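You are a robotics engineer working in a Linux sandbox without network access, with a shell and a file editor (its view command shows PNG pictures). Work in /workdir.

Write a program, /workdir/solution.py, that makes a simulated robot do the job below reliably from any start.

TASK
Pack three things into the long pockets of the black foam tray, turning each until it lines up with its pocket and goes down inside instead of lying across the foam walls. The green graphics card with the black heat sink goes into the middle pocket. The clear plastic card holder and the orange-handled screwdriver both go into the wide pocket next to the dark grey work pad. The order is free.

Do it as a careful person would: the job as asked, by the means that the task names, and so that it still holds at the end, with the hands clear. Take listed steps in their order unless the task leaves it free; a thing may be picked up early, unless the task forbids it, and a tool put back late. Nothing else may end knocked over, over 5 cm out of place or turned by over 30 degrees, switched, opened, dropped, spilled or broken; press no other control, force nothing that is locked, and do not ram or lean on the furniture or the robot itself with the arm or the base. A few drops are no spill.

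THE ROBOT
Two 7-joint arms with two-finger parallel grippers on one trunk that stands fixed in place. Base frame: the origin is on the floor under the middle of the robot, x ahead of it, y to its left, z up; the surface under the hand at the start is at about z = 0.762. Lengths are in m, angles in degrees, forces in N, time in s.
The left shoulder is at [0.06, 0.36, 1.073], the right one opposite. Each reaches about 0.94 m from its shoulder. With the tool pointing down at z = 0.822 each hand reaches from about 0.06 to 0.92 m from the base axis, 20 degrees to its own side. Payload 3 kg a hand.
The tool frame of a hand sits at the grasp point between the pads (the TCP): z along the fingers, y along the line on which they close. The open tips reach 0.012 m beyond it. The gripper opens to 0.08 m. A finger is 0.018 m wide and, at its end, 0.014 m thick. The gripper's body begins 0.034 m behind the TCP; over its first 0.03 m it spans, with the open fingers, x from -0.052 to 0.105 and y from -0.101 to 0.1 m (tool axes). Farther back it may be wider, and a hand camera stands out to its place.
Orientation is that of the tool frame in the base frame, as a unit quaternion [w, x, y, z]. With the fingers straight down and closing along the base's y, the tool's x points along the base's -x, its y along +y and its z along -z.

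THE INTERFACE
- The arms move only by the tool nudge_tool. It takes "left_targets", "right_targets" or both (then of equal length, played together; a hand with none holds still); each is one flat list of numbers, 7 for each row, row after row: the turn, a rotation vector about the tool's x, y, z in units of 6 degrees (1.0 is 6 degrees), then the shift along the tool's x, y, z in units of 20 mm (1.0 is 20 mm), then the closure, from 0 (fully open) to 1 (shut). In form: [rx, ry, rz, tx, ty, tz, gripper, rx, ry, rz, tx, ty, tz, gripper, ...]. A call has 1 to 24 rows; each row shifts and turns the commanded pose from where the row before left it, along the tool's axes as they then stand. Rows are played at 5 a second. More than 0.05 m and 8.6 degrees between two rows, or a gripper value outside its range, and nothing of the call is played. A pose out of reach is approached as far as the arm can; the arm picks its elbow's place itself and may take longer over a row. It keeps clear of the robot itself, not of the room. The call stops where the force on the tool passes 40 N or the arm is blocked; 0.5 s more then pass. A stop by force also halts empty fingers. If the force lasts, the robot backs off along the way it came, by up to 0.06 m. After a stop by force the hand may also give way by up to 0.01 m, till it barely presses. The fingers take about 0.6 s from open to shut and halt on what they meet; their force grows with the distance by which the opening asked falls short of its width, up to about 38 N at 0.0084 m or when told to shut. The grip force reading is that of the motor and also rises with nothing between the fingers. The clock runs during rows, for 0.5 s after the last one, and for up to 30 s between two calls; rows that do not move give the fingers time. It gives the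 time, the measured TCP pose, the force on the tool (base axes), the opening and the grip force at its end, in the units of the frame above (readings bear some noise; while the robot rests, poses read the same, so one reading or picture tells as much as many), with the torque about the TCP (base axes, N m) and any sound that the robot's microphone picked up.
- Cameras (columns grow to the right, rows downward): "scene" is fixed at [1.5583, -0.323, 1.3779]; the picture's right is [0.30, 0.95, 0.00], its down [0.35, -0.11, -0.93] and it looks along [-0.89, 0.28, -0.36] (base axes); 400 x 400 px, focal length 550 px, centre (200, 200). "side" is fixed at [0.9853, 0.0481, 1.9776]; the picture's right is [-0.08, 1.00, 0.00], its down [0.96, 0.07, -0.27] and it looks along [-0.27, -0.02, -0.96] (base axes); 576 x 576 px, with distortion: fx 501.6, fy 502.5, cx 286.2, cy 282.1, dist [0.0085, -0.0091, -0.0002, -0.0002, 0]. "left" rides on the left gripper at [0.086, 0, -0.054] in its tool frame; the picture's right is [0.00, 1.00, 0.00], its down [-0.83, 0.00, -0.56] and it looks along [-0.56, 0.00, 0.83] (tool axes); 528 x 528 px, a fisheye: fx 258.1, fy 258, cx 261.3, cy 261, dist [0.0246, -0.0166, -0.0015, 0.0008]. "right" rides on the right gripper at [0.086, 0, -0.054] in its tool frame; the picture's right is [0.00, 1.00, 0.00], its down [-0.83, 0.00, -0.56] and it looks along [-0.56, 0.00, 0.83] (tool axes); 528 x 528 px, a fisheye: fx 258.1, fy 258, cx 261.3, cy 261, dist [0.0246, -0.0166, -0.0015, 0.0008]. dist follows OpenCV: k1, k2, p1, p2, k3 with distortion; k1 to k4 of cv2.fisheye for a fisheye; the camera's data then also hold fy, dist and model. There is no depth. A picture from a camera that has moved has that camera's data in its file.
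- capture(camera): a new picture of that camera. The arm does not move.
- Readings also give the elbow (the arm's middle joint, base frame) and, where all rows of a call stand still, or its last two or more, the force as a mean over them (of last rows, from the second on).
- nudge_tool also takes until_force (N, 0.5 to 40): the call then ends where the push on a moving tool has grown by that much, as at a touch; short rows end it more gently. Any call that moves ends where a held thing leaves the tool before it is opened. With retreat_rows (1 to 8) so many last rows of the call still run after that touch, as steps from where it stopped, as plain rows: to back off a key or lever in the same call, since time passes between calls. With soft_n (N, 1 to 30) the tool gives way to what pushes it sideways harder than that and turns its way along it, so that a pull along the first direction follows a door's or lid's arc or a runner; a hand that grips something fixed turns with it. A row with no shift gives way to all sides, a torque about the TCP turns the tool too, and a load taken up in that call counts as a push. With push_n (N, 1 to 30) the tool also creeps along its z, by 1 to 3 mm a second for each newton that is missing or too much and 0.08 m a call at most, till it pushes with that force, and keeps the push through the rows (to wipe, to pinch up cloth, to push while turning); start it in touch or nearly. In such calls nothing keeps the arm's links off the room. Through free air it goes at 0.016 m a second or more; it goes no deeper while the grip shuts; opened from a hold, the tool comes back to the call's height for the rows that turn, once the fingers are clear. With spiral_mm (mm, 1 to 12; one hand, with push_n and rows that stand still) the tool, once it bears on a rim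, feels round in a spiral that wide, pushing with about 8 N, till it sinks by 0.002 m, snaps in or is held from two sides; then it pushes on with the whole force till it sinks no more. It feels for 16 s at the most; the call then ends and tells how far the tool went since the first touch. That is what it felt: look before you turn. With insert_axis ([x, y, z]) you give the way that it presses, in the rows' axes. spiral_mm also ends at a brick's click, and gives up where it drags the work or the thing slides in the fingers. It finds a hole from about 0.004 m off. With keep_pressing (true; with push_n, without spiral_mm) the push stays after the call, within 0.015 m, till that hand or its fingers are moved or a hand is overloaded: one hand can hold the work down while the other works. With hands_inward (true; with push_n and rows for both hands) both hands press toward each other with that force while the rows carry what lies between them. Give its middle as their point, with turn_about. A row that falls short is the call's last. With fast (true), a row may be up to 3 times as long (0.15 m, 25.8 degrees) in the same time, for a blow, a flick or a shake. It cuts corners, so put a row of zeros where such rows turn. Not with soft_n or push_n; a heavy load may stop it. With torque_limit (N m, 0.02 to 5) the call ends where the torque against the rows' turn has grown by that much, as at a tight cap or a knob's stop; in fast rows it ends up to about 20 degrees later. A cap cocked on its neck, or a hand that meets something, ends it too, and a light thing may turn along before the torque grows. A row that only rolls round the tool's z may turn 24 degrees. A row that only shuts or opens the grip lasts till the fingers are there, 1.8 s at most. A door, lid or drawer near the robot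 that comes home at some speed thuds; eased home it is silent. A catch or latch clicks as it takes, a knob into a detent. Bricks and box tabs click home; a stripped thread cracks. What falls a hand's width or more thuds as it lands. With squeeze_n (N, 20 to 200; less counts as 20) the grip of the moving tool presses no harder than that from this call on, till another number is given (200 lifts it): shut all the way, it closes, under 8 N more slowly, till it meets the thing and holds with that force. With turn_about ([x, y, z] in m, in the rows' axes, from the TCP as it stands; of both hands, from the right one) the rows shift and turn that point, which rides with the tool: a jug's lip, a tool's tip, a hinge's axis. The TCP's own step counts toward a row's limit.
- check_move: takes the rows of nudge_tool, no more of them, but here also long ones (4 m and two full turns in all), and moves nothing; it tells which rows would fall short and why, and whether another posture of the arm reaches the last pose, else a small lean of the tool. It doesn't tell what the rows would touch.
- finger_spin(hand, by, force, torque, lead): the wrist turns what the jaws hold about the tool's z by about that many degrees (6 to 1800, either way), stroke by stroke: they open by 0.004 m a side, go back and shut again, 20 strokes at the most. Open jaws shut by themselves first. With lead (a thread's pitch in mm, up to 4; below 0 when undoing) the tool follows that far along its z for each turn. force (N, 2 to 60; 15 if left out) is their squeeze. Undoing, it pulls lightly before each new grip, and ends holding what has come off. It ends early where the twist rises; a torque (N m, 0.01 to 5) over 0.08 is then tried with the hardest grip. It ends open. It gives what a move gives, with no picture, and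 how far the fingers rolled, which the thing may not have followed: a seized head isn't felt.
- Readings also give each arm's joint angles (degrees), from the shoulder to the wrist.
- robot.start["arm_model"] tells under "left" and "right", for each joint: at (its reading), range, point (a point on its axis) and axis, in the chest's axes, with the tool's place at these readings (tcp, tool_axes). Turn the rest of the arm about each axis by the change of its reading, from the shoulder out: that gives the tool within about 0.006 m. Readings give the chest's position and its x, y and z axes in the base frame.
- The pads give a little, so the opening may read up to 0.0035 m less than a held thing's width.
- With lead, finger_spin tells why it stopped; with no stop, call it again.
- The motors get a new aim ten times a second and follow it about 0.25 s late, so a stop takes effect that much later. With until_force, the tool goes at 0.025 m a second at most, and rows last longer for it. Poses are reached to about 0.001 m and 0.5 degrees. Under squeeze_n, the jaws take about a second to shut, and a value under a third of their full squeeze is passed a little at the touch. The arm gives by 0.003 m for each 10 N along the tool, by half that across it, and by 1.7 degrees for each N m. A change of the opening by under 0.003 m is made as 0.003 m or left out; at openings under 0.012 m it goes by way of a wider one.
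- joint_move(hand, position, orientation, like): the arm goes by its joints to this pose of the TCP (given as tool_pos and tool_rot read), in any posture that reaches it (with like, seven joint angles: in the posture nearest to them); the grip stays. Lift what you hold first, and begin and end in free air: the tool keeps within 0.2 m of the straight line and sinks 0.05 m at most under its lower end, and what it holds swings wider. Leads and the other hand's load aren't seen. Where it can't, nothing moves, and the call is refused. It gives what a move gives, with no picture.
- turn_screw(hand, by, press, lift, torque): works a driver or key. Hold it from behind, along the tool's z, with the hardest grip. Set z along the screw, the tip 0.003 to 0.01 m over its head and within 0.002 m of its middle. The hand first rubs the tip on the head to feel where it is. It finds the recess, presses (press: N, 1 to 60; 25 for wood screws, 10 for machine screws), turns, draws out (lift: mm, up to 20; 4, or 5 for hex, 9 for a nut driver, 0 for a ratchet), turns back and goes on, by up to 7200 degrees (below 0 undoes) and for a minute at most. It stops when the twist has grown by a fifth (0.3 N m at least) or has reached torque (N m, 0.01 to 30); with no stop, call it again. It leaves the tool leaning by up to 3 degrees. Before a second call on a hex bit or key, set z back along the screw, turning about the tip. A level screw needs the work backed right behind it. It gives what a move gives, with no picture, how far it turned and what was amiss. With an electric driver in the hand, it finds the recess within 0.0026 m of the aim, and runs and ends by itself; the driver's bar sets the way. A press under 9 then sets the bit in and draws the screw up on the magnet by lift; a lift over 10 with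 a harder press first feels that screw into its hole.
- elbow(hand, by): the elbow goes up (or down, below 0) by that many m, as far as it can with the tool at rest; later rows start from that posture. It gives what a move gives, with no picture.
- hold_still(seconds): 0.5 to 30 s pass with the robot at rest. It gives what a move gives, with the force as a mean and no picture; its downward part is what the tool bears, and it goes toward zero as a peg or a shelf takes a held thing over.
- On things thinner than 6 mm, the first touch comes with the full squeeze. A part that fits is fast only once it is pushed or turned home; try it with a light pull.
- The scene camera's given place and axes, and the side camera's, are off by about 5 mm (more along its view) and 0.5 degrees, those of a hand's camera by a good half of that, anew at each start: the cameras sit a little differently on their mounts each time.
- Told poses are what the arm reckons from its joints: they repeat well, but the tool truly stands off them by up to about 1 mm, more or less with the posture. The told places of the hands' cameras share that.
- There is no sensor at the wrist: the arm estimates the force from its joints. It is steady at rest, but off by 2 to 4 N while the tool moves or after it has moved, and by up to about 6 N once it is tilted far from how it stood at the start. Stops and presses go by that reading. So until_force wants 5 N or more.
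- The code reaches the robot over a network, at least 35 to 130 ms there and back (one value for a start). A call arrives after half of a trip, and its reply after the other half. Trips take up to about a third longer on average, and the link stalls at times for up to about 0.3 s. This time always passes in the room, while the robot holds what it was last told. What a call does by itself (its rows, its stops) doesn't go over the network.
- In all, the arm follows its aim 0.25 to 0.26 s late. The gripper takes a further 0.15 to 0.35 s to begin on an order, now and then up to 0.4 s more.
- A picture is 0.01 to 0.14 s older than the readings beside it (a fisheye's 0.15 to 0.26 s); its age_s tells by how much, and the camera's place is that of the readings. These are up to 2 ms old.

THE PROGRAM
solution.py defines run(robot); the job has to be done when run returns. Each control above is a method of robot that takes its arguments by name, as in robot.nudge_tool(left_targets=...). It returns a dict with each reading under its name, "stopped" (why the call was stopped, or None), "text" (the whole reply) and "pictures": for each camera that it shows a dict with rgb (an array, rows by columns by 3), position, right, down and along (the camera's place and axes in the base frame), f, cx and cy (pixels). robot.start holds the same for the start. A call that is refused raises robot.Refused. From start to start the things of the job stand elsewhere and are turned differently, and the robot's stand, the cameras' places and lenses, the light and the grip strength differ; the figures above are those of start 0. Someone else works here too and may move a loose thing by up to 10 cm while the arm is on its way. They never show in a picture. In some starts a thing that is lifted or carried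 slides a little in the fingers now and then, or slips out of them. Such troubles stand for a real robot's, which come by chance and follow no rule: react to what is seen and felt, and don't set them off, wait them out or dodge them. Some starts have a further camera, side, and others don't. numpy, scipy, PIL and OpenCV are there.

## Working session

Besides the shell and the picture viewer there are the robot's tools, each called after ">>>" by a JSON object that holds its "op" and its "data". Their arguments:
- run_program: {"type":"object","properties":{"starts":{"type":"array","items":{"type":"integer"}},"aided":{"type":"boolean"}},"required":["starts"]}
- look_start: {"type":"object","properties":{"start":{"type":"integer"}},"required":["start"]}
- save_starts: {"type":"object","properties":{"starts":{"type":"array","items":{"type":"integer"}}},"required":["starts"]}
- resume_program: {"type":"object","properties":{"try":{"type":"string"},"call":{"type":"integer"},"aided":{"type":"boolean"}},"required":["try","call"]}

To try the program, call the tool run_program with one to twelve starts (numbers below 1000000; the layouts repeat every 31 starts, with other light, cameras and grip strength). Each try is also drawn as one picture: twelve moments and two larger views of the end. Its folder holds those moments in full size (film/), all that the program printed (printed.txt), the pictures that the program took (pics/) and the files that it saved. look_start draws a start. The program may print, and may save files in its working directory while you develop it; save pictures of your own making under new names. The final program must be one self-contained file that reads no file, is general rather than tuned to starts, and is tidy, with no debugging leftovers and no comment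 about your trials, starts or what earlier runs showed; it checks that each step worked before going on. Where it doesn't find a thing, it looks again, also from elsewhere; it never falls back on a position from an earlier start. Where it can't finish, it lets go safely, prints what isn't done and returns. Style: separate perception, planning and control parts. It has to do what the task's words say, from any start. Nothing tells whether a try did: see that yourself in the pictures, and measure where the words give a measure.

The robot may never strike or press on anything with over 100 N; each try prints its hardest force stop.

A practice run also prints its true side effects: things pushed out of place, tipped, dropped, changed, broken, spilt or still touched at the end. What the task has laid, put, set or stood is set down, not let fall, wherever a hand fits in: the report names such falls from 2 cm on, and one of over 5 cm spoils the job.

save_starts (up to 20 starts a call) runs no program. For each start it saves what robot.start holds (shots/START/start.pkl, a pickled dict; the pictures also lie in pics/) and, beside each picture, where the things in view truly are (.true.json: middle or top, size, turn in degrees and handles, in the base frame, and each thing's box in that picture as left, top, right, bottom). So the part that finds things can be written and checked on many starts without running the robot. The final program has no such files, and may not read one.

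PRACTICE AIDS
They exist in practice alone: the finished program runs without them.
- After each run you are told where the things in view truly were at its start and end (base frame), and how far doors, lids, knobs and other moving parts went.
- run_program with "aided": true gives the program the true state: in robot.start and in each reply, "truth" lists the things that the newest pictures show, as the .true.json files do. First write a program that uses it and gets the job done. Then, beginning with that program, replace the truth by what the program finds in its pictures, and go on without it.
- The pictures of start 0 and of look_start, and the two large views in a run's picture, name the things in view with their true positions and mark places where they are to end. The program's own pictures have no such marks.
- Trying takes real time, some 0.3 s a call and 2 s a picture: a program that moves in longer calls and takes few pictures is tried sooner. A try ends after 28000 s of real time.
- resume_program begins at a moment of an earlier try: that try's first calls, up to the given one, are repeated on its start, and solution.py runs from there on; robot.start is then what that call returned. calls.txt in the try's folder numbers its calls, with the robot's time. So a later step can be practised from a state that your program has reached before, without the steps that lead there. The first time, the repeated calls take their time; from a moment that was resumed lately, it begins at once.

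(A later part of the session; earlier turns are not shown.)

```bash
cd /workdir && cat src/d_plan.py
```

```text
# ======================================================================================
# Planning
# ======================================================================================
# Choices are ranked by costs: about 1 is a slight risk, infinity rules a choice out.

BACK_OFF = shift(z=-0.06)  # from a grasp to the pose from which the hand looks at it
HAND_GAP = 0.003  # left between the gripper and the foam when a thing is let go
LEAST_RELEASE = 0.006  # by so much the fingers open at least to let go
REGRIP_COST = 3.0
CROWDING = np.array([np.inf, 3.0, 1.5, 0.6, 0.2, 0.05, 0.0])  # by the number of margins kept


def crowding(gaps, needed=-0.001):
    """Cost of coming near the terrain sideways."""
    return CROWDING[(gaps >= needed).sum(-1)]


class Arm:
    """Kinematics of one arm, with balls that cover its links."""
    STRAIGHTEST = np.radians(28)  # the elbow is not stretched farther

    def __init__(self, start, side):
        model, chest = start["arm_model"][side], compose(np.transpose(start["chest axes"]), start["chest position"])
        self.home, self.limits = np.radians(model["at"]), np.radians(model["range"])
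        self.limits[3, 0] = self.STRAIGHTEST
        self.pivots, self.axes = apply(chest, np.array(model["point"])), np.array(model["axis"]) @ chest[:3, :3].T
        self.axes /= np.linalg.norm(self.axes, axis=1, keepdims=True)
        self.tool = chest @ compose(Rotation.from_matrix(np.transpose(model["tool_axes"])).as_matrix(), model["tcp"])
        self.frame = np.eye(4)  # of the robot's base
        self.wrist = apply(inverse(self.tool), self.pivots[4:5])[0]
        straight = self.links(np.where(np.arange(7) == 3, self.STRAIGHTEST, self.home)[None])[0, 4]
        self.span = np.linalg.norm(apply(straight, self.pivots[4:5]) - self.pivots[1])
        self.cover(-1 if side == "left" else 1)

    def cover(self, inward):
        shoulder, upper, elbow, wrist = self.pivots[1:5]
        along = self.axes[4] * np.sign(self.axes[4] @ (wrist - elbow))
        across, down = inward * self.axes[5], self.tool[:3, 2]
        flange = self.tool[:3, 3] + self.wrist[2] * down
        balls = [(2, upper, 0.065), (3, elbow - 0.055 * self.axes[3], 0.06), (3, elbow + 0.055 * self.axes[3], 0.06),
                 (4, wrist - 0.3 * along, 0.06), (4, wrist - 0.22 * along, 0.06),
                 (4, wrist - 0.17 * along + 0.04 * across, 0.05), (4, wrist - 0.12 * along + 0.085 * across, 0.04),
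                 (4, wrist - 0.07 * along + 0.085 * across, 0.04), (4, wrist + 0.075 * across, 0.058),
                 (5, wrist, 0.055), (5, (wrist + flange) / 2, 0.05), (5, flange - 0.03 * down, 0.052),
                 (5, flange + 0.01 * down, 0.05), (6, flange + 0.055 * down, 0.047)]
        self.ball_links, self.ball_middles, radii = (np.array(column) for column in zip(*balls))
        underside = [(0, 0, -1)] + [(np.cos(a) * np.cos(dip), np.sin(a) * np.cos(dip), -np.sin(dip))
                                    for dip in (0, 0.75) for a in np.arange(8) * np.pi / 4]
        self.ball_skins = radii[:, None, None] * np.array(underside)

    @property
    def shoulder(self):
        return apply(self.frame, self.pivots[1:2])[0]

    def links(self, joints):
        """How each link has moved from the home posture: (n, 7, 4, 4)."""
        turns = Rotation.from_rotvec(((joints - self.home)[..., None] * self.axes).reshape(-1, 3))
        turns = turns.as_matrix().reshape(-1, 7, 3, 3)
        moves = compose(turns, self.pivots - (turns @ self.pivots[..., None])[..., 0])
        moves[:, 0] = self.frame @ moves[:, 0]
        for joint in range(1, 7):
            moves[:, joint] = moves[:, joint - 1] @ moves[:, joint]
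        return moves

    def solve(self, joints, tools, rounds):
        """Damped least squares from the given joints; gives the joints and whether they reach."""
        for remaining in range(rounds, -1, -1):
            links = self.links(joints)
            now = links[:, 6] @ self.tool
            error = np.hstack([(tools - now)[:, :3, 3], rotation_between(now, tools)])
            reached = np.linalg.norm(error * (1, 1, 1, 0.1, 0.1, 0.1), axis=1) < 0.0007
            if reached.all() or not remaining:
                return joints, reached
            axes = (links[..., :3, :3] @ self.axes[..., None])[..., 0]
            pivots = (links[..., :3, :3] @ self.pivots[..., None])[..., 0] + links[..., :3, 3]
            rates = np.concatenate([np.cross(axes, now[:, None, :3, 3] - pivots), axes], 2)
            step = (rates @ np.linalg.solve(rates.transpose(0, 2, 1) @ rates + 1e-4 * np.eye(6), error[..., None]))[..., 0]
            step *= np.minimum(1, 0.35 / (np.abs(step).max(1, keepdims=True) + 1e-9))
            joints = np.clip(joints + step, *self.limits.T)

    def swivel(self, joints):
        """By how many degrees the elbow is swung aside from its highest place."""
        links = self.links(joints[None])[0]
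        elbow, wrist = (apply(links[i], self.pivots[i:i + 1])[0] - self.shoulder for i in (3, 4))
        normal, level = np.cross(wrist, elbow), np.cross(wrist, (0, 0, 1))
        return np.degrees(np.arccos(min(1, normal @ level / np.linalg.norm(normal) / np.linalg.norm(level))))

    def outlook(self, tools):
        """Without solving: the spare reach at these poses, and about how the last joint stands."""
        x, y, z = ((self.shoulder - tools[..., None, :3, 3]) @ tools[..., :3, :3])[..., 0, :].T
        spare = self.span - np.hypot(np.hypot(x, y) - np.hypot(*self.wrist[:2]), z - self.wrist[2])
        roll = self.home[6] - (self.axes[6] @ self.tool[:3, 2]) * (np.arctan2(y, x) - np.arctan2(*self.wrist[1::-1]))
        return spare, self.limits[6].mean() + wrapped(roll - self.limits[6].mean())

    def strain(self, tools):
        """Cost of poses near the end of the reach or of the last joint's range."""
        spare, roll = self.outlook(tools)
        turn_left = np.degrees(np.minimum(roll - self.limits[6, 0], self.limits[6, 1] - roll))
        cost = 2 * np.maximum(0, 1 - spare / 0.02) ** 2 + 2 * np.maximum(0, 1 - turn_left / 45) ** 2
        return np.where((spare > 0) & (turn_left > 8) & (tilt(tools) < 58), cost, np.inf)

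    def crowding(self, joints, terrain):
        links = self.links(joints)[:, self.ball_links]
        middles = (links[..., :3, :3] @ self.ball_middles[..., None])[..., 0] + links[..., :3, 3]
        return 3 * crowding(terrain.gaps((middles[:, :, None] + self.ball_skins).reshape(len(joints), -1, 3)), 0.005)

    def usual_joints(self, tools):
        """Joints from which solving for these poses leads to the posture with the elbow up."""
        home_way, ways = self.tool[:3, 3] - self.pivots[1], (inverse(self.frame) @ tools)[:, :3, 3] - self.pivots[1]
        joints = np.tile(self.home, (len(ways), 1))
        joints[:, 0] += self.axes[0, 2] * (np.arctan2(ways[:, 1], ways[:, 0]) - np.arctan2(home_way[1], home_way[0]))
        joints[:, 6] = self.outlook(tools)[1]
        return joints

    def posture_cost(self, terrain, stages, joints):
        """Cost of the links coming near the terrain while the tool goes through these poses."""
        joints = self.usual_joints(stages[0]) if joints is None else np.tile(joints, (len(stages[0]), 1))
        cost = np.zeros(len(joints))
        for tools in stages:
            joints, reached = self.solve(joints, tools, 14)
            cost = np.maximum(cost, np.where(reached, self.crowding(joints, terrain), np.inf))
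        return cost


def with_postures(arm, terrain, costs, count, *stages, joints=None):
    """The costs with those of the arm's posture; all but the `count` cheapest are ruled out.

    The arm comes from the given joints or, with none, stands in its usual posture."""
    best = np.argsort(costs)[:count]
    best = best[np.isfinite(costs[best])]
    total = np.full(len(costs), np.inf)
    if len(best):
        total[best] = costs[best] + arm.posture_cost(terrain, [stage[best] for stage in stages], joints)
    return total


def plan_route(arm, joints, start, goal, points, terrain):
    """A way up, across and down for the tool and the points that ride on it.

    Gives its legs, each with whether it is well clear of everything; or None."""
    twist = rotation_between(start, goal)
    spins = (twist[2], twist[2] - 2 * np.pi * np.sign(twist[2])) if abs(twist[2]) > 0.5 else (twist[2],)
    routes, costs = [], []
    shares = np.linspace(0, 1, 29)[:, None]
    for spin, lift, pull in itertools.product(spins, (None, 0.0, 0.02, 0.05, 0.1, 0.18, 0.28), (0.0, 0.06, 0.18)):
        ends = np.array([start, goal])
        if lift is not None:
            rises = ends[:, 2, 3].max() + lift - ends[:, 2, 3]
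            inward = (arm.shoulder - ends[:, :3, 3]) * (1, 1, 0)
            ends[:, :3, 3] += rises[:, None] * ((0, 0, 1) + 5 * pull * inward)
        across = blend(ends[0], compose(turn("z", np.degrees(-spin))[:3, :3] @ goal[:3, :3], ends[1, :3, 3]), shares)
        across[:, :3, :3] = Rotation.from_rotvec(shares * (0, 0, spin)).as_matrix() @ across[:, :3, :3]
        inward = (arm.shoulder - across[14, :3, 3]) * (1, 1, 0)
        across[:, :3, 3] += pull * np.sin(np.pi * shares) * inward / np.linalg.norm(inward)
        route = np.vstack([blend(start, ends[0], np.arange(6) / 6), across, blend(ends[1], goal, np.arange(1, 7) / 6)])
        routes.append(route)
        costs.append(4 * distance_between(route[1:], route[:-1]).sum() + 0.3 * abs(spin))
    routes, costs = np.array(routes), np.array(costs)
    gaps = terrain.gaps(apply(routes, points))
    kept = (gaps >= MARGINS[TIGHT:]).sum(-1)
    start_allows = np.minimum(gaps[:, :1, 0], 0) - 0.001
    costs += np.where(gaps[..., 0] >= start_allows, (len(MARGINS) - 1 - kept) ** 1.5 * 0.2, np.inf).sum(1)
    tracked, posture = np.tile(joints, (len(routes), 1)), []
    for tools in routes.transpose(1, 0, 2, 3)[1:]:
        tracked, reached = arm.solve(tracked, tools, 4)
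        posture.append(np.minimum(arm.crowding(tracked, terrain), 40))
        costs += np.where(reached, 0.3 * posture[-1], np.inf)
    costs[(np.array(posture)[6:] >= 40).any(0)] = np.inf
    best = costs.argmin()
    if not np.isfinite(costs[best]):
        return None
    clear = (kept[best] >= ROOMY) & (np.r_[0, np.array(posture)[:, best]] < 1)
    return [(routes[best, leg], clear[leg].all()) for leg in (slice(0, 7), slice(6, 35), slice(34, 41))]


def plan_look(arms, tools_now, terrain, targets, earlier=()):
    """The arm and the tool pose for a good view of the target points, unlike the earlier ones."""
    middle = (targets.min(0) + targets.max(0)) / 2
    usual = 0.13 + 1.0 * np.linalg.norm(targets - middle, axis=1).max()
    tools, costs = [], []
    for yaw, slant, lean, factor in itertools.product(range(0, 360, 15), (10, 25, 40), (0, 15), (0.8, 1.0, 1.3)):
        eye = middle + factor * usual * (turn("z", yaw) @ turn("y", -slant))[:3, 2]
        attitude = (turn("z", yaw) @ turn("y", -lean) @ DOWN)[:3, :3]
        tools.append(compose(attitude, eye - attitude @ CAMERA_PLACE))
        costs.append(2 * abs(factor - 1) + ((slant - lean - 15) / 30) ** 2 + lean / 40
                     + sum(4 * max(0, 1 - np.linalg.norm(eye - other) / 0.15) for other in earlier))
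    tools = np.array(tools)
    costs = np.array(costs) + 6 * terrain.hides(apply(tools, CAMERA_PLACE[None])[:, 0], targets).mean(1)
    rays = apply(inverse(tools), targets) - CAMERA_PLACE
    aslant = np.degrees(np.arccos(rays @ CAMERA_AXIS / np.linalg.norm(rays, axis=-1)))
    costs += 20 * ((aslant > 42) | (rays[..., 0] < -1.1 * rays[..., 2])).mean(1)
    costs += 10 * crowding(terrain.gaps(apply(tools, hand_points(OPEN))), 0.04)
    choices = []
    for side, arm in arms.items():
        effort = distance_between(tools_now[side], tools) + degrees_between(tools_now[side], tools) / 150
        total = with_postures(arm, terrain, costs + effort + arm.strain(tools), 60, tools)
        choices.append((total.min(), side, tools[total.argmin()]))
    cost, side, tool = min(choices, key=lambda choice: choice[0])
    return (side, tool) if np.isfinite(cost) else None


def pick_costs(arm, terrain, tools, openings):
    """Cost of coming in to each of these grasp poses with the fingers open so far."""
    costs = np.maximum(arm.strain(tools), arm.strain(tools @ BACK_OFF))
    for opening in np.unique(openings):
        chosen = np.isfinite(costs) & (openings == opening)
        way_in = tools[chosen, None] @ blend(np.eye(4), BACK_OFF, (0, 0.2, 0.5, 1))
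        costs[chosen] += crowding(terrain.gaps(apply(way_in, hand_points(opening))).min(1))
    return costs


def plan_picks(arm, now, terrain, thing, pose, failed):
    """The grasps by which an arm, whose tool is at `now`, can take the thing; cheapest first.

    failed: tool poses at which grasps have failed; the like of them are shunned."""
    tools = pose @ np.array([grasp.pose for grasp in thing.grasps])
    costs = pick_costs(arm, terrain, tools, np.array([grasp.opening for grasp in thing.grasps]))
    costs += np.minimum(1.5, 10 * distance_between(now, tools @ BACK_OFF) + degrees_between(now, tools) / 30)
    for tool in failed:
        costs += 4 * np.maximum(0, 1 - np.hypot(distance_between(tool, tools) / 0.03, degrees_between(tool, tools) / 20))
    costs = with_postures(arm, terrain, costs + [grasp.cost for grasp in thing.grasps], 200, tools @ BACK_OFF, tools)
    return [(costs[i], thing.grasps[i]) for i in np.argsort(costs) if np.isfinite(costs[i])]


@dataclass
class Placement:
    cost: float
    hover: np.ndarray  # tool pose from which the thing is lowered
    tool: np.ndarray  # tool pose at which it is let go
    pose: np.ndarray  # of the thing then
    numbers: np.ndarray = None  # those from which plan_packing made it


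def plan_packing(arm, terrain, clutter, thing, held, width, earlier=None, joints=None):
    """The best way to lay a thing, held at this pose in the tool, in its pocket; or None.

    Seven numbers tell a way: how far along the pocket, to which side, the thing's yaw, pitch and
    roll, its swing between the pads, and which end comes first. They are bred from random ones."""
    flat = thing.rests[thing.rest_for(held)]
    attitudes = np.array([flat, ABOUT @ flat])
    low, high = np.array([0, -1, -10, -22, -22, 0, 0]), np.array([0.25, 1, 10, 22, 22, thing.swing, 1.99])
    hand = hand_points(width + LEAST_RELEASE + 0.004)
    fingers = finger_sections(width + 0.004).reshape(-1, 3)

    def judge(numbers):
        along, aside, *_, swing, end = numbers.T
        poses = turn("ZYX", numbers[:, 2:5]) @ attitudes[end.astype(int)]
        tools = poses @ inverse(turn("y", np.sign(held[0, 0]) * swing[:, None]) @ held)
        entering = np.hstack([apply(poses, thing.corners), apply(tools, fingers)])
        least, most = entering.min(1), entering.max(1)
        play = np.maximum(0, (np.ptp(thing.pocket) - (most - least)[:, 1]) / 2 - 0.005)
        moves = np.stack([0.006 + along - least[:, 0], np.mean(thing.pocket) - (least + most)[:, 1] / 2 + aside * play,
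                          POCKET_FLOOR - least[:, 2]], 1)
        poses[:, :3, 3] += moves
        tools[:, :3, 3] += moves
        hopeful = arm.outlook(tools)[0] > -0.005
        numbers, poses, tools = numbers[hopeful], poses[hopeful], tools[hopeful]
        own_gaps = terrain.gaps(apply(poses, thing.points))
        gaps = np.minimum(own_gaps, terrain.gaps(apply(tools, hand)) - HAND_GAP)
        poses, tools = raised(poses, -gaps[:, 0]), raised(tools, -gaps[:, 0])
        hovers = raised(poses @ inverse(held), FOAM_TOP + 0.02 - apply(poses, thing.corners)[..., 2].min(1))
        fall = (apply(poses, thing.middle[None]) - apply(flat, thing.middle[None]))[:, 0, 2] - POCKET_FLOOR
        points = apply(poses, thing.points)
        perch = (points[..., 2] - terrain.above(points, TIGHT)).max(1) - POCKET_FLOOR
        covered = clutter.query(points[:, ::2, :2], distance_upper_bound=0.004)[0] < 1
        costs = ((fall / 0.025) ** 2 + np.where(fall < 0.043, 0, 50) + (perch / 0.013) ** 2 + 5 * covered.mean(1)
                 + (own_gaps - gaps)[:, 0] / 0.015 + 0.1 * crowding(gaps, gaps[:, :1] - 0.004)
                 + 4 * numbers[:, 0] + ((numbers[:, 1:6] / (2, 10, 30, 16, 45)) ** 2).sum(1)
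                 + 0.7 * np.maximum(arm.strain(tools), arm.strain(hovers)) + crowding(terrain.gaps(apply(hovers, hand))))
        costs = with_postures(arm, terrain, costs, 60, hovers, tools, joints=joints)
        return [Placement(costs[i], hovers[i], tools[i], poses[i], numbers[i]) for i in np.where(np.isfinite(costs))[0]]

    if earlier is None:
        numbers = RANDOM.uniform(low, high, (1500, 7))
        numbers[:, 1:5] *= RANDOM.uniform(0, 1, (1500, 4)) ** (1, 2, 0.5, 1)
    else:
        numbers = earlier.numbers + RANDOM.normal(0, 0.04, (300, 7)) * (high - low) * (np.arange(7) < 6)
    best = []
    for scatter in (0.12, 0.07, 0.04, 0.02, 0.0):
        best = sorted(best + judge(np.clip(numbers, low, high)), key=lambda placement: placement.cost)[:12]
        if not best:
            return None
        numbers = np.repeat([placement.numbers for placement in best], 300 // len(best), 0)
        numbers[:, :6] += RANDOM.normal(0, scatter, (len(numbers), 6)) * (high - low)[:6]
    return best[0] if best[0].cost < 20 else None


def is_on_bench(thing, poses):
    (near, far), (end, _) = BENCH
    x, y, z = np.moveaxis(apply(poses, thing.corners), -1, 0)
    return ((x > near + 0.03) & (x < far) & (y > end + 0.04)).all(-1) & (abs(z.min(-1) - BENCH_TOP) < 0.002)


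def bench_spots(thing, rest):
    """Poses in which a thing may be laid on the bench for a new grip, all in the rest with this number."""
    (near, far), (end, _) = BENCH
    spots = pose_grid(grid((near + 0.08, far - 0.07), (end + 0.1, 0.35), 0.04, BENCH_TOP), [thing.rests[rest]],
                      np.arange(0, 360, 20)).astype(float)
    return spots[is_on_bench(thing, spots)]


def laying_costs(arm, terrain, thing, spots, held, width):
    """Cost of laying the thing, held at this pose in the tool, at each of the spots."""
    tools = spots @ inverse(held)
    return (pick_costs(arm, terrain, tools, np.full(len(spots), min(OPEN, width + 0.02)))
            + 10 * crowding(terrain.gaps(apply(spots, thing.points)), -0.003))


def plan_laying(arm, terrain, thing, held, width, near):
    """A way to lay a held thing on the bench, as near as may be to the pose `near`; or None."""
    spots = bench_spots(thing, thing.rest_for(held))
    if is_on_bench(thing, near):
        spots = np.vstack([spots, near[None]])
    tools = raised(spots @ inverse(held), 0.001)
    costs = (laying_costs(arm, terrain, thing, spots, held, width)
             + 40 * distance_between(near, spots) + degrees_between(near, spots) / 15)
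    costs = with_postures(arm, terrain, costs, 60, tools @ BACK_OFF, tools)
    best = costs.argmin()
    return Placement(costs[best], tools[best] @ BACK_OFF, tools[best], spots[best]) if np.isfinite(costs[best]) else None


def plan_descent(terrain, placement, held, width):
    """Tool poses from the hover to the release: down, then the swing between the pads, if any."""
    unswung, shares = placement.pose @ inverse(held), np.linspace(0, 1, 25)
    way = np.vstack([blend(placement.hover, unswung, shares), blend(unswung, placement.tool, shares[2::2])])
    return raised(way, np.clip(HAND_GAP - terrain.gaps(apply(way, hand_points(width)))[:, 0], 0.0005, 0.03))


@dataclass
class Transfer:
    """Take the thing by this grasp and pack it or, with a spot, lay it there for a new grip."""
    cost: float
    side: str
    grasp: Grasp
    placement: Placement = None
    spot: np.ndarray = None


def plan_transfer(arms, tools_now, terrain, clutter, thing, pose, packings, failed):
    """The best next move for a thing that lies at this pose, or None.

    packings: a store of the placements already worked out for it on this terrain."""
    def packing(side, grasp):
        key = side, grasp.squared.tobytes()
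        if key not in packings:
            packings[key] = plan_packing(arms[side], terrain, clutter, thing, inverse(grasp.squared), grasp.width)
        return packings[key]

    def distinct(ranked, count):
        first = {}
        for cost, grasp in ranked:
            first.setdefault(grasp.squared.tobytes(), (cost, grasp))
        return list(first.values())[:count]

    @functools.cache
    def promising_spots(rest):
        """The best spots on the bench, each with the cost of getting there and of packing from there."""
        spots = bench_spots(thing, rest)
        costs = np.full(len(spots), np.inf)
        grasps = sorted((grasp for grasp in thing.grasps if thing.rest_for(inverse(grasp.squared)) == rest),
                        key=lambda grasp: grasp.cost)
        for side, (cost, grasp) in itertools.product(arms, distinct([(grasp.cost, grasp) for grasp in grasps], 10)):
            if packing(side, grasp):
                costs = np.minimum(costs, cost + packing(side, grasp).cost + pick_costs(
                    arms[side], terrain, spots @ grasp.pose, np.full(len(spots), grasp.opening)))
        costs += 3 * distance_between(pose, spots) + degrees_between(pose, spots) / 200
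        best = np.argsort(costs)[:300]
        return spots[best], costs[best]

    picks = [(side, *pick) for side, arm in arms.items()
             for pick in distinct(plan_picks(arm, tools_now[side], terrain, thing, pose, failed), 8)]
    choices = [Transfer(cost + packing(side, grasp).cost, side, grasp, packing(side, grasp))
               for side, cost, grasp in picks if packing(side, grasp)]
    if min((choice.cost for choice in choices), default=np.inf) > REGRIP_COST + 2:
        for side, cost, grasp in picks:
            held = inverse(grasp.squared)
            spots, onward = promising_spots(thing.rest_for(held))
            costs = onward + laying_costs(arms[side], terrain, thing, spots, held, grasp.width)
            costs = with_postures(arms[side], terrain, costs, 30, spots @ grasp.squared)
            choices.append(Transfer(cost + costs.min() + REGRIP_COST, side, grasp, spot=spots[costs.argmin()]))
    best = min(choices, key=lambda choice: choice.cost, default=None)
    return best if best and np.isfinite(best.cost) else None
```

```bash
cd /workdir && cat src/e_ctrl.py
```

```text
# ======================================================================================
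# Control
# ======================================================================================

class Trouble(Exception):
    """A step did not go as planned."""


def paced(way, metres, degrees, gentle_end=0.0):
    """Poses along a way, one for each row: at most so far apart, and closer toward both ends."""
    efforts = np.maximum(distance_between(way[:-1], way[1:]) / metres, degrees_between(way[:-1], way[1:]) / degrees)
    marks = np.r_[0, np.cumsum(efforts + 1e-9)]
    stops, left = [], marks[-1]
    while left > 0.01:
        stops.append(marks[-1] - left)
        left -= min(1.0, 0.35 * len(stops), 0.3 + 0.35 * max(0.0, left - gentle_end / metres))
    stops = np.array(stops[1:] + [marks[-1]])
    after = np.clip(np.searchsorted(marks, stops), 1, len(marks) - 1)
    return blend(way[after - 1], way[after], (stops - marks[after - 1]) / (marks[after] - marks[after - 1]))


class Hand:
    """One arm with its gripper and camera."""

    def __init__(self, robot, readings, side):
        self.robot, self.readings, self.side = robot, readings, side
        self.arm = Arm(robot.start, side)
        self.closure = 0.0
        self.gripped = None  # width of what it holds
        self.parked = False
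        self.told_mount = inverse(self.pose) @ self.camera_pose(robot.start["pictures"][side])
        self.mount = find_mount(robot.start["pictures"][side], self.told_mount)

    def reading(self, name):
        return np.array(self.readings[f"{self.side}_{name}"], float)

    @property
    def pose(self):
        attitude = Rotation.from_quat(np.roll(self.reading("tool_rot"), -1)).as_matrix()
        return self.arm.frame @ compose(attitude, self.reading("tool_pos"))

    @property
    def width(self):
        return float(self.reading("width"))

    @property
    def joints(self):
        return np.radians(self.reading("joint angles"))

    def camera_pose(self, picture):
        axes = np.transpose([picture[name] for name in ("right", "down", "along")])
        return self.arm.frame @ compose(Rotation.from_matrix(axes).as_matrix(), picture["position"])

    def view(self, picture):
        tool = self.camera_pose(picture) @ inverse(self.told_mount)
        return View(picture, tool @ self.mount, tool, self.width).mask_hand()

    def look(self):
        return self.view(self.robot.capture(camera=self.side)["pictures"][self.side])

    def take(self, control, **arguments):
        """Use one of the robot's controls and keep its readings; gives why it stopped, or None."""
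        try:
            self.readings.update(control(**arguments))
        except self.robot.Refused as refusal:
            raise Trouble(f"a move was refused: {refusal}") from refusal
        if self.gripped and self.width < 0.8 * self.gripped:
            self.gripped = None
            raise Trouble("it has slipped")
        return self.readings["stopped"]

    def play(self, poses, **options):
        """Go through the poses, a row for each; gives why the robot stopped, or None."""
        self.parked = False
        for first in range(0, len(poses), 24):
            chain = np.vstack([self.pose[None], poses[first:first + 24]])
            moves = inverse(chain[:-1]) @ chain[1:]
            turns = np.degrees(Rotation.from_matrix(moves[:, :3, :3]).as_rotvec())
            rows = np.c_[turns / 6, moves[:, :3, 3] / 0.02, np.full(len(moves), self.closure)]
            options[f"{self.side}_targets"] = rows.ravel().tolist()
            stopped = self.take(self.robot.nudge_tool, **options)
            if stopped:
                return stopped
        return None

    def glide(self, way):
        """Go along a way through free air."""
        poses = paced(np.vstack([self.pose[None], way]), *((0.03, 6) if self.gripped else (0.04, 7)))
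        stopped = self.play(np.vstack([poses, poses[-1:]]))
        if stopped or distance_between(self.pose, way[-1]) > 0.01:
            raise Trouble(f"the {self.side} hand did not get through: {stopped or 'out of reach'}")

    def creep(self, way, slack=0.004, gentle_end=0.0, force=7):
        """Go slowly along a way till its end or a touch; whether the tool has come within `slack` of the end.

        A stop short of that is tried once more, since the force reading is a rough one."""
        for _ in range(2):
            stopped = self.play(paced(np.vstack([self.pose[None], way]), 0.005, 2, gentle_end), until_force=force)
            if distance_between(self.pose, way[-1]) < slack:
                return True
            if not stopped or "blocked" in stopped:
                break
            passed = np.argmin(distance_between(self.pose, way) + degrees_between(self.pose, way) / 400)
            way = way[min(len(way) - 1, passed + 1):]
        return False

    def back_out(self, goal):
        """Draw the empty fingers out to a pose, narrowing them if they bind."""
        for force in (12, 18, 25):
            if self.creep(goal[None], slack=0.01, force=force):
                return
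            self.open(max(self.width - 0.004, 0.013))
        raise Trouble(f"the {self.side} hand is stuck")

    def raise_elbow(self):
        """Undo the sideways drift of the elbow that long moves of the tool bring about."""
        if self.arm.swivel(self.joints) > 12:
            self.take(self.robot.elbow, hand=self.side, by=0.2)

    def open(self, width):
        self.gripped, self.closure = None, float(np.clip(1 - width / OPEN, 0, 1))
        if abs(self.width - width) > 0.002:
            self.play(self.pose[None])

    def shut(self):
        """Shut the fingers; gives the width of what they hold, or None."""
        self.gripped, self.closure = None, 1.0
        self.play(self.pose[None])
        self.gripped = self.width if self.width > 0.001 else None
        return self.gripped


class Packer:
    """Does the job, and keeps what is known about where the things lie."""

    def __init__(self, robot):
        readings = dict(robot.start)
        self.hands = {side: Hand(robot, readings, side) for side in ("left", "right")}
        self.arms = {side: hand.arm for side, hand in self.hands.items()}
        self.things = [graphics_card(), screwdriver(), card_holder()]
        self.poses = {}  # where each thing was last seen or is expected
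        self.seen = set()  # the things whose pose a picture has borne out since they were last handled
        self.clutter = None
        self.failed_grasps = []
        self.search_eyes = []  # from where the thing at hand has been looked for
        self.first_pictures = robot.start["pictures"]

    # ---- knowledge

    def terrain(self, without=None):
        return Terrain([(thing, pose) for thing, pose in self.poses.items() if thing is not without])

    def terrain_under(self, thing):
        """The terrain with those things that were laid down before this one."""
        return Terrain(itertools.takewhile(lambda lying: lying[0] is not thing, self.poses.items()))

    def tools(self):
        return {side: hand.pose for side, hand in self.hands.items()}

    def rebase(self, tray, views):
        """Make the frame in which all is reckoned that of the tray, just found at this pose."""
        change = inverse(tray)
        for arm in self.arms.values():
            arm.frame = change @ arm.frame
        for view in views:
            view.camera, view.tool = change @ view.camera, change @ view.tool
        self.poses = {thing: change @ pose for thing, pose in self.poses.items()}

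    def expect_under(self, thing, pose):
        """Expect a thing on top of whatever lies under this pose."""
        del self.poses[thing]
        self.poses[thing] = self.terrain().lay(thing, pose)

    def sight(self, thing, views, everywhere=False, slants=LEVEL):
        """Find a thing in the views, about where it is expected or everywhere; whether it shows."""
        terrain, expected = self.terrain_under(thing), self.poses.get(thing)
        area = WORK_AREA if everywhere or expected is None else expected[:2, 3:] + (-0.14, 0.14)
        pose, score = best_fit(thing, views, terrain, guess_lying(thing, views, terrain, *area, slants))
        needed = thing.sure_score
        if expected is None:
            needed -= BENEFIT_OF_DOUBT
        else:
            near = best_fit(thing, views, terrain, [expected])
            if near[1] > max(needed - BENEFIT_OF_DOUBT, score - 0.1):
                (pose, score), needed = near, 0.0
        if score < needed:
            return False
        self.poses[thing] = pose
        self.seen.add(thing)
        return True

    def is_done(self, thing):
        return thing in self.seen and is_packed(thing, self.poses[thing])

    # ---- moving about

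    def travel(self, hand, goal, load=None, held=None):
        """Take a hand, and what it holds, to a pose in free air."""
        points = hand_points(hand.width)
        if load:
            points = np.vstack([points, apply(held, load.points)])
        route = plan_route(hand.arm, hand.joints, hand.pose, goal, points, self.terrain(load))
        if route is None:
            raise Trouble(f"there is no free way for the {hand.side} hand")
        for way, clear in route:
            if distance_between(way[0], way[-1]) < 0.0005 and degrees_between(way[0], way[-1]) < 0.3:
                continue
            if clear:
                hand.glide(way[1:])
            elif not hand.creep(way[1:]):
                raise Trouble(f"the {hand.side} hand has touched something on its way")
        hand.raise_elbow()

    def park(self, hand):
        if not hand.parked:
            self.travel(hand, hand.arm.frame @ shift(0.33, 0.45 if hand.side == "left" else -0.42, 1.16) @ DOWN)
            hand.parked = True

    def hand_for_work(self, side):
        """The hand on that side, once the other one is out of its way."""
        self.park(self.hands["left" if side == "right" else "right"])
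        return self.hands[side]

    def look_at(self, targets, earlier=()):
        """A view of the target points, from elsewhere than the earlier places of the camera."""
        choice = plan_look(self.arms, self.tools(), self.terrain(), targets, earlier)
        if choice is None:
            raise Trouble("no hand can get a view")
        hand = self.hand_for_work(choice[0])
        self.travel(hand, choice[1])
        hand.open(OPEN)
        return hand.look()

    # ---- finding

    def survey(self):
        """Find the tray, the things and what already lies in the pockets."""
        views = [hand.view(self.first_pictures[side]) for side, hand in self.hands.items()]
        tray = find_tray(views)
        for change in (shift(z=0.07), shift(-0.08, 0, 0.03), shift(0.12)):
            if tray is None:
                for hand in self.hands.values():
                    hand.creep((change @ hand.pose)[None])
                views = [hand.look() for hand in self.hands.values()]
                tray = find_tray(views)
        if tray is None:
            raise Trouble("the tray is not to be seen")
        self.rebase(tray, views)
        for thing in self.things:
            self.sight(thing, views)
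        views = []
        for _ in range(3):
            views.append(self.look_at(POCKET_FLOORS, [view.camera[:3, 3] for view in views]))
            tray = tray_offset(views[-1])
            if tray is not None:
                self.rebase(tray, views)
                self.clutter = cKDTree(find_clutter(views[-1])[:, :2])
                for thing in self.things:
                    self.sight(thing, views[-1:])
                return
        raise Trouble("the pockets are not to be seen from close by")

    def search(self, thing):
        """Look for a thing from several places, first where it is expected, till it shows."""
        stretches = [grid(*stretch) for stretch in SEARCH_STRETCHES]
        closer_looks = 0
        if thing in self.poses:
            expected = self.poses[thing]
            stretches.sort(key=lambda points: np.linalg.norm(points - expected[:3, 3], axis=1).min())
            around = grid(*(expected[:2, 3:] + (-0.08, 0.08)), 0.04)
            around[:, 2] = 0.02 - BARE_STATION.above(around, SHRUNK)
            stretches, closer_looks = [around[around[:, 2] < PAD_TOP + 0.03]] * 2 + stretches, 2
        for number, targets in enumerate(stretches):
            try:
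                view = self.look_at(targets, self.search_eyes)
            except Trouble:
                continue
            self.search_eyes.append(view.camera[:3, 3])
            if self.sight(thing, [view], everywhere=number > 0):
                return True
            if number < closer_looks and self.sight(thing, [view], slants=SLANTS):
                return True
        return False

    # ---- handling

    def close_in(self, thing):
        """Bring a hand just above the thing, for a grasp planned on a look from about there."""
        terrain, packings, looked_from = self.terrain(thing), {}, None
        for _ in range(5):
            transfer = plan_transfer(self.arms, self.tools(), terrain, self.clutter, thing, self.poses[thing],
                                     packings, self.failed_grasps)
            self.seen.discard(thing)
            if transfer is None:
                raise Trouble("no hand can take it as it lies")
            hand, hover = self.hand_for_work(transfer.side), self.poses[thing] @ transfer.grasp.pose @ BACK_OFF
            self.travel(hand, hover)
            hand.open(transfer.grasp.opening)
            if looked_from is not None and is_near(looked_from, hover):
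                return hand, transfer
            if not self.sight(thing, [hand.look()]):
                raise Trouble("it is no longer where it was")
            looked_from = hand.pose
        raise Trouble("its place is not sure")

    def pick(self, hand, thing, grasp):
        """Go in, shut the fingers on the thing and lift it."""
        tool = self.poses[thing] @ grasp.pose
        there = hand.creep(blend(tool @ BACK_OFF, tool, np.linspace(0.1, 1, 12)), gentle_end=0.005)
        if not (there and hand.shut() and abs(hand.gripped - grasp.width) < 0.006):
            self.failed_grasps.append(tool)
            hand.open(grasp.opening)
            hand.back_out(tool @ BACK_OFF)
            raise Trouble("the fingers have not got it")
        if not hand.creep(blend(hand.pose, tool @ BACK_OFF, np.linspace(0.1, 1, 10)), slack=0.01, force=12):
            self.failed_grasps.append(tool)
            raise Trouble("it is caught on something")

    def check_held(self, hand, thing, held, view):
        """The thing's pose in the tool as the view shows it."""
        fits = [fit_held(thing, view, held, slide, degrees) for slide, degrees in ((0.0006, 1), (0.003, 6), (0.006, 20))]
        held, score = max(fits, key=lambda fit: fit[1] + 0.05 * (fit is fits[0]))
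        if score < HELD_SEEN:
            raise Trouble("it does not sit in the fingers as it should")
        return held

    def put(self, hand, thing, held, placement, spot):
        """Carry a held thing to its pocket or, without a placement there, to a spot on the bench."""
        terrain = self.terrain(thing)
        for _ in range(6):
            view = hand.look()
            held = self.check_held(hand, thing, held, view)
            if placement is not None:
                joints = None
                if is_near(view.tool, placement.hover):
                    view.mask_held(apply(held, thing.skin))
                    hand.arm.frame = shift(y=-rims_offset(view)) @ hand.arm.frame
                    joints = hand.joints
                task = hand.arm, terrain, self.clutter, thing, held, hand.gripped
                placement = plan_packing(*task, placement, joints) or plan_packing(*task, None, joints)
            chosen = placement or plan_laying(hand.arm, terrain, thing, held, hand.gripped, spot)
            if chosen is None:
                raise Trouble("there is no place for it")
            try:
                self.travel(hand, chosen.hover, thing, held)
                if placement is not None and not is_near(view.tool, placement.hover):
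                    continue
                descent = plan_descent(terrain, chosen, held, hand.gripped)
                down = hand.creep(descent, slack=0.012, gentle_end=0.006)
            finally:
                self.expect_under(thing, hand.pose @ held)
            if down:
                self.let_go(hand, chosen.hover)
                self.poses[thing] = chosen.pose
                return
            self.clutter = cKDTree(np.vstack([self.clutter.data, apply(chosen.pose, thing.skin)[:, :2]]))
            hand.creep(descent[:1])
        raise Trouble("it does not go down")

    def let_go(self, hand, hover):
        """Open as far as there is room, and draw the fingers out toward the hover pose."""
        widths = np.minimum(hand.gripped + np.array([0.022, 0.016, 0.012, 0.009]), OPEN)
        fingers = np.array([finger_points(width + 0.006) for width in widths])
        roomy = BARE_STATION.gaps(apply(hand.pose, fingers))[:, 0] > -0.003
        hand.open(widths[roomy.argmax()] if roomy.any() else hand.gripped + LEAST_RELEASE)
        hand.back_out(compose(hand.pose[:3, :3], hover[:3, 3]))

    def set_down(self, hand):
        """Lower what a hand holds till it meets something or the gripper nearly does, and let go."""
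        hover = hand.pose
        room = BARE_STATION.gaps(apply(hover, hand_points(hand.width + LEAST_RELEASE)))[0] - HAND_GAP
        hand.creep(raised(hover, -max(room, 0.001))[None], slack=0.02, gentle_end=0.02)
        self.let_go(hand, hover)

    def free_hands(self):
        """Set down whatever a hand still holds, right under it, and lift the hands off the work."""
        for hand in self.hands.values():
            with contextlib.suppress(Trouble):
                if hand.closure == 1.0 and hand.shut():
                    self.set_down(hand)
            with contextlib.suppress(Trouble):
                rise = FOAM_TOP + 0.03 - hand.pose[2, 3]
                if rise > 0.01 and BARE_STATION.gaps(apply(hand.pose, hand_points(hand.width)))[-1] < 0.02:
                    hand.back_out(raised(hand.pose, rise))
                if hand.closure == 1.0 and not hand.gripped:
                    hand.open(0.03)

    def pack(self, thing):
        """Move a thing, by as many grips as it takes, till it is seen in its pocket."""
        for _ in range(9):
            try:
                if thing not in self.seen and not self.search(thing):
                    print(f"The {thing.name} is not to be found.")
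                    return
                if self.is_done(thing):
                    return
                hand, transfer = self.close_in(thing)
                spot = self.poses[thing] if transfer.spot is None else transfer.spot
                self.pick(hand, thing, transfer.grasp)
                self.search_eyes.clear()
                self.put(hand, thing, inverse(transfer.grasp.squared), transfer.placement, spot)
                hand.open(OPEN)
                self.sight(thing, [hand.look()])
            except Trouble as trouble:
                print(f"Trouble with the {thing.name}: {trouble}.")
                self.free_hands()

    def run(self):
        self.survey()
        for _ in range(3):
            for thing in self.things:
                self.pack(thing)
            view = self.look_at(POCKET_FLOORS)
            for thing in self.things:
                self.sight(thing, [view])
            if all(self.is_done(thing) for thing in self.things):
                return


def is_near(a, b):
    return distance_between(a, b) < 0.025 and degrees_between(a, b) < 17


POCKET_FLOORS = np.vstack([grid((0.03, 0.27), (low + 0.02, high - 0.02), 0.04, POCKET_FLOOR + 0.005)
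                           for low, high in (WIDE_POCKET, MIDDLE_POCKET)])
SEARCH_STRETCHES = [((-0.3, -0.05), (-0.1, 0.2), 0.05, BENCH_TOP + 0.01), ((-0.3, -0.05), (0.2, 0.5), 0.05, BENCH_TOP + 0.01),
                    ((-0.3, -0.05), (0.5, 0.7), 0.05, BENCH_TOP + 0.01), ((0.0, 0.3), (-0.2, 0.14), 0.05, FOAM_TOP),
                    ((0.03, 0.3), (-0.17, -0.11), 0.03, POCKET_FLOOR + 0.01), ((0.03, 0.3), (-0.03, 0.03), 0.03, POCKET_FLOOR + 0.01),
                    ((-0.02, 0.05), (0.12, 0.45), 0.05, PAD_TOP + 0.01)]


def run(robot):
    packer = Packer(robot)
    try:
        packer.run()
    except Trouble as trouble:
        print(f"Stopped: {trouble}.")
    for hand in packer.hands.values():
        try:
            packer.park(hand)
        except Trouble as trouble:
            print(f"Could not draw back: {trouble}.")
    left = [thing.name for thing in packer.things if not packer.is_done(thing)]
    print(f"Not packed: {', '.join(left)}." if left else "All three things are packed.")
```

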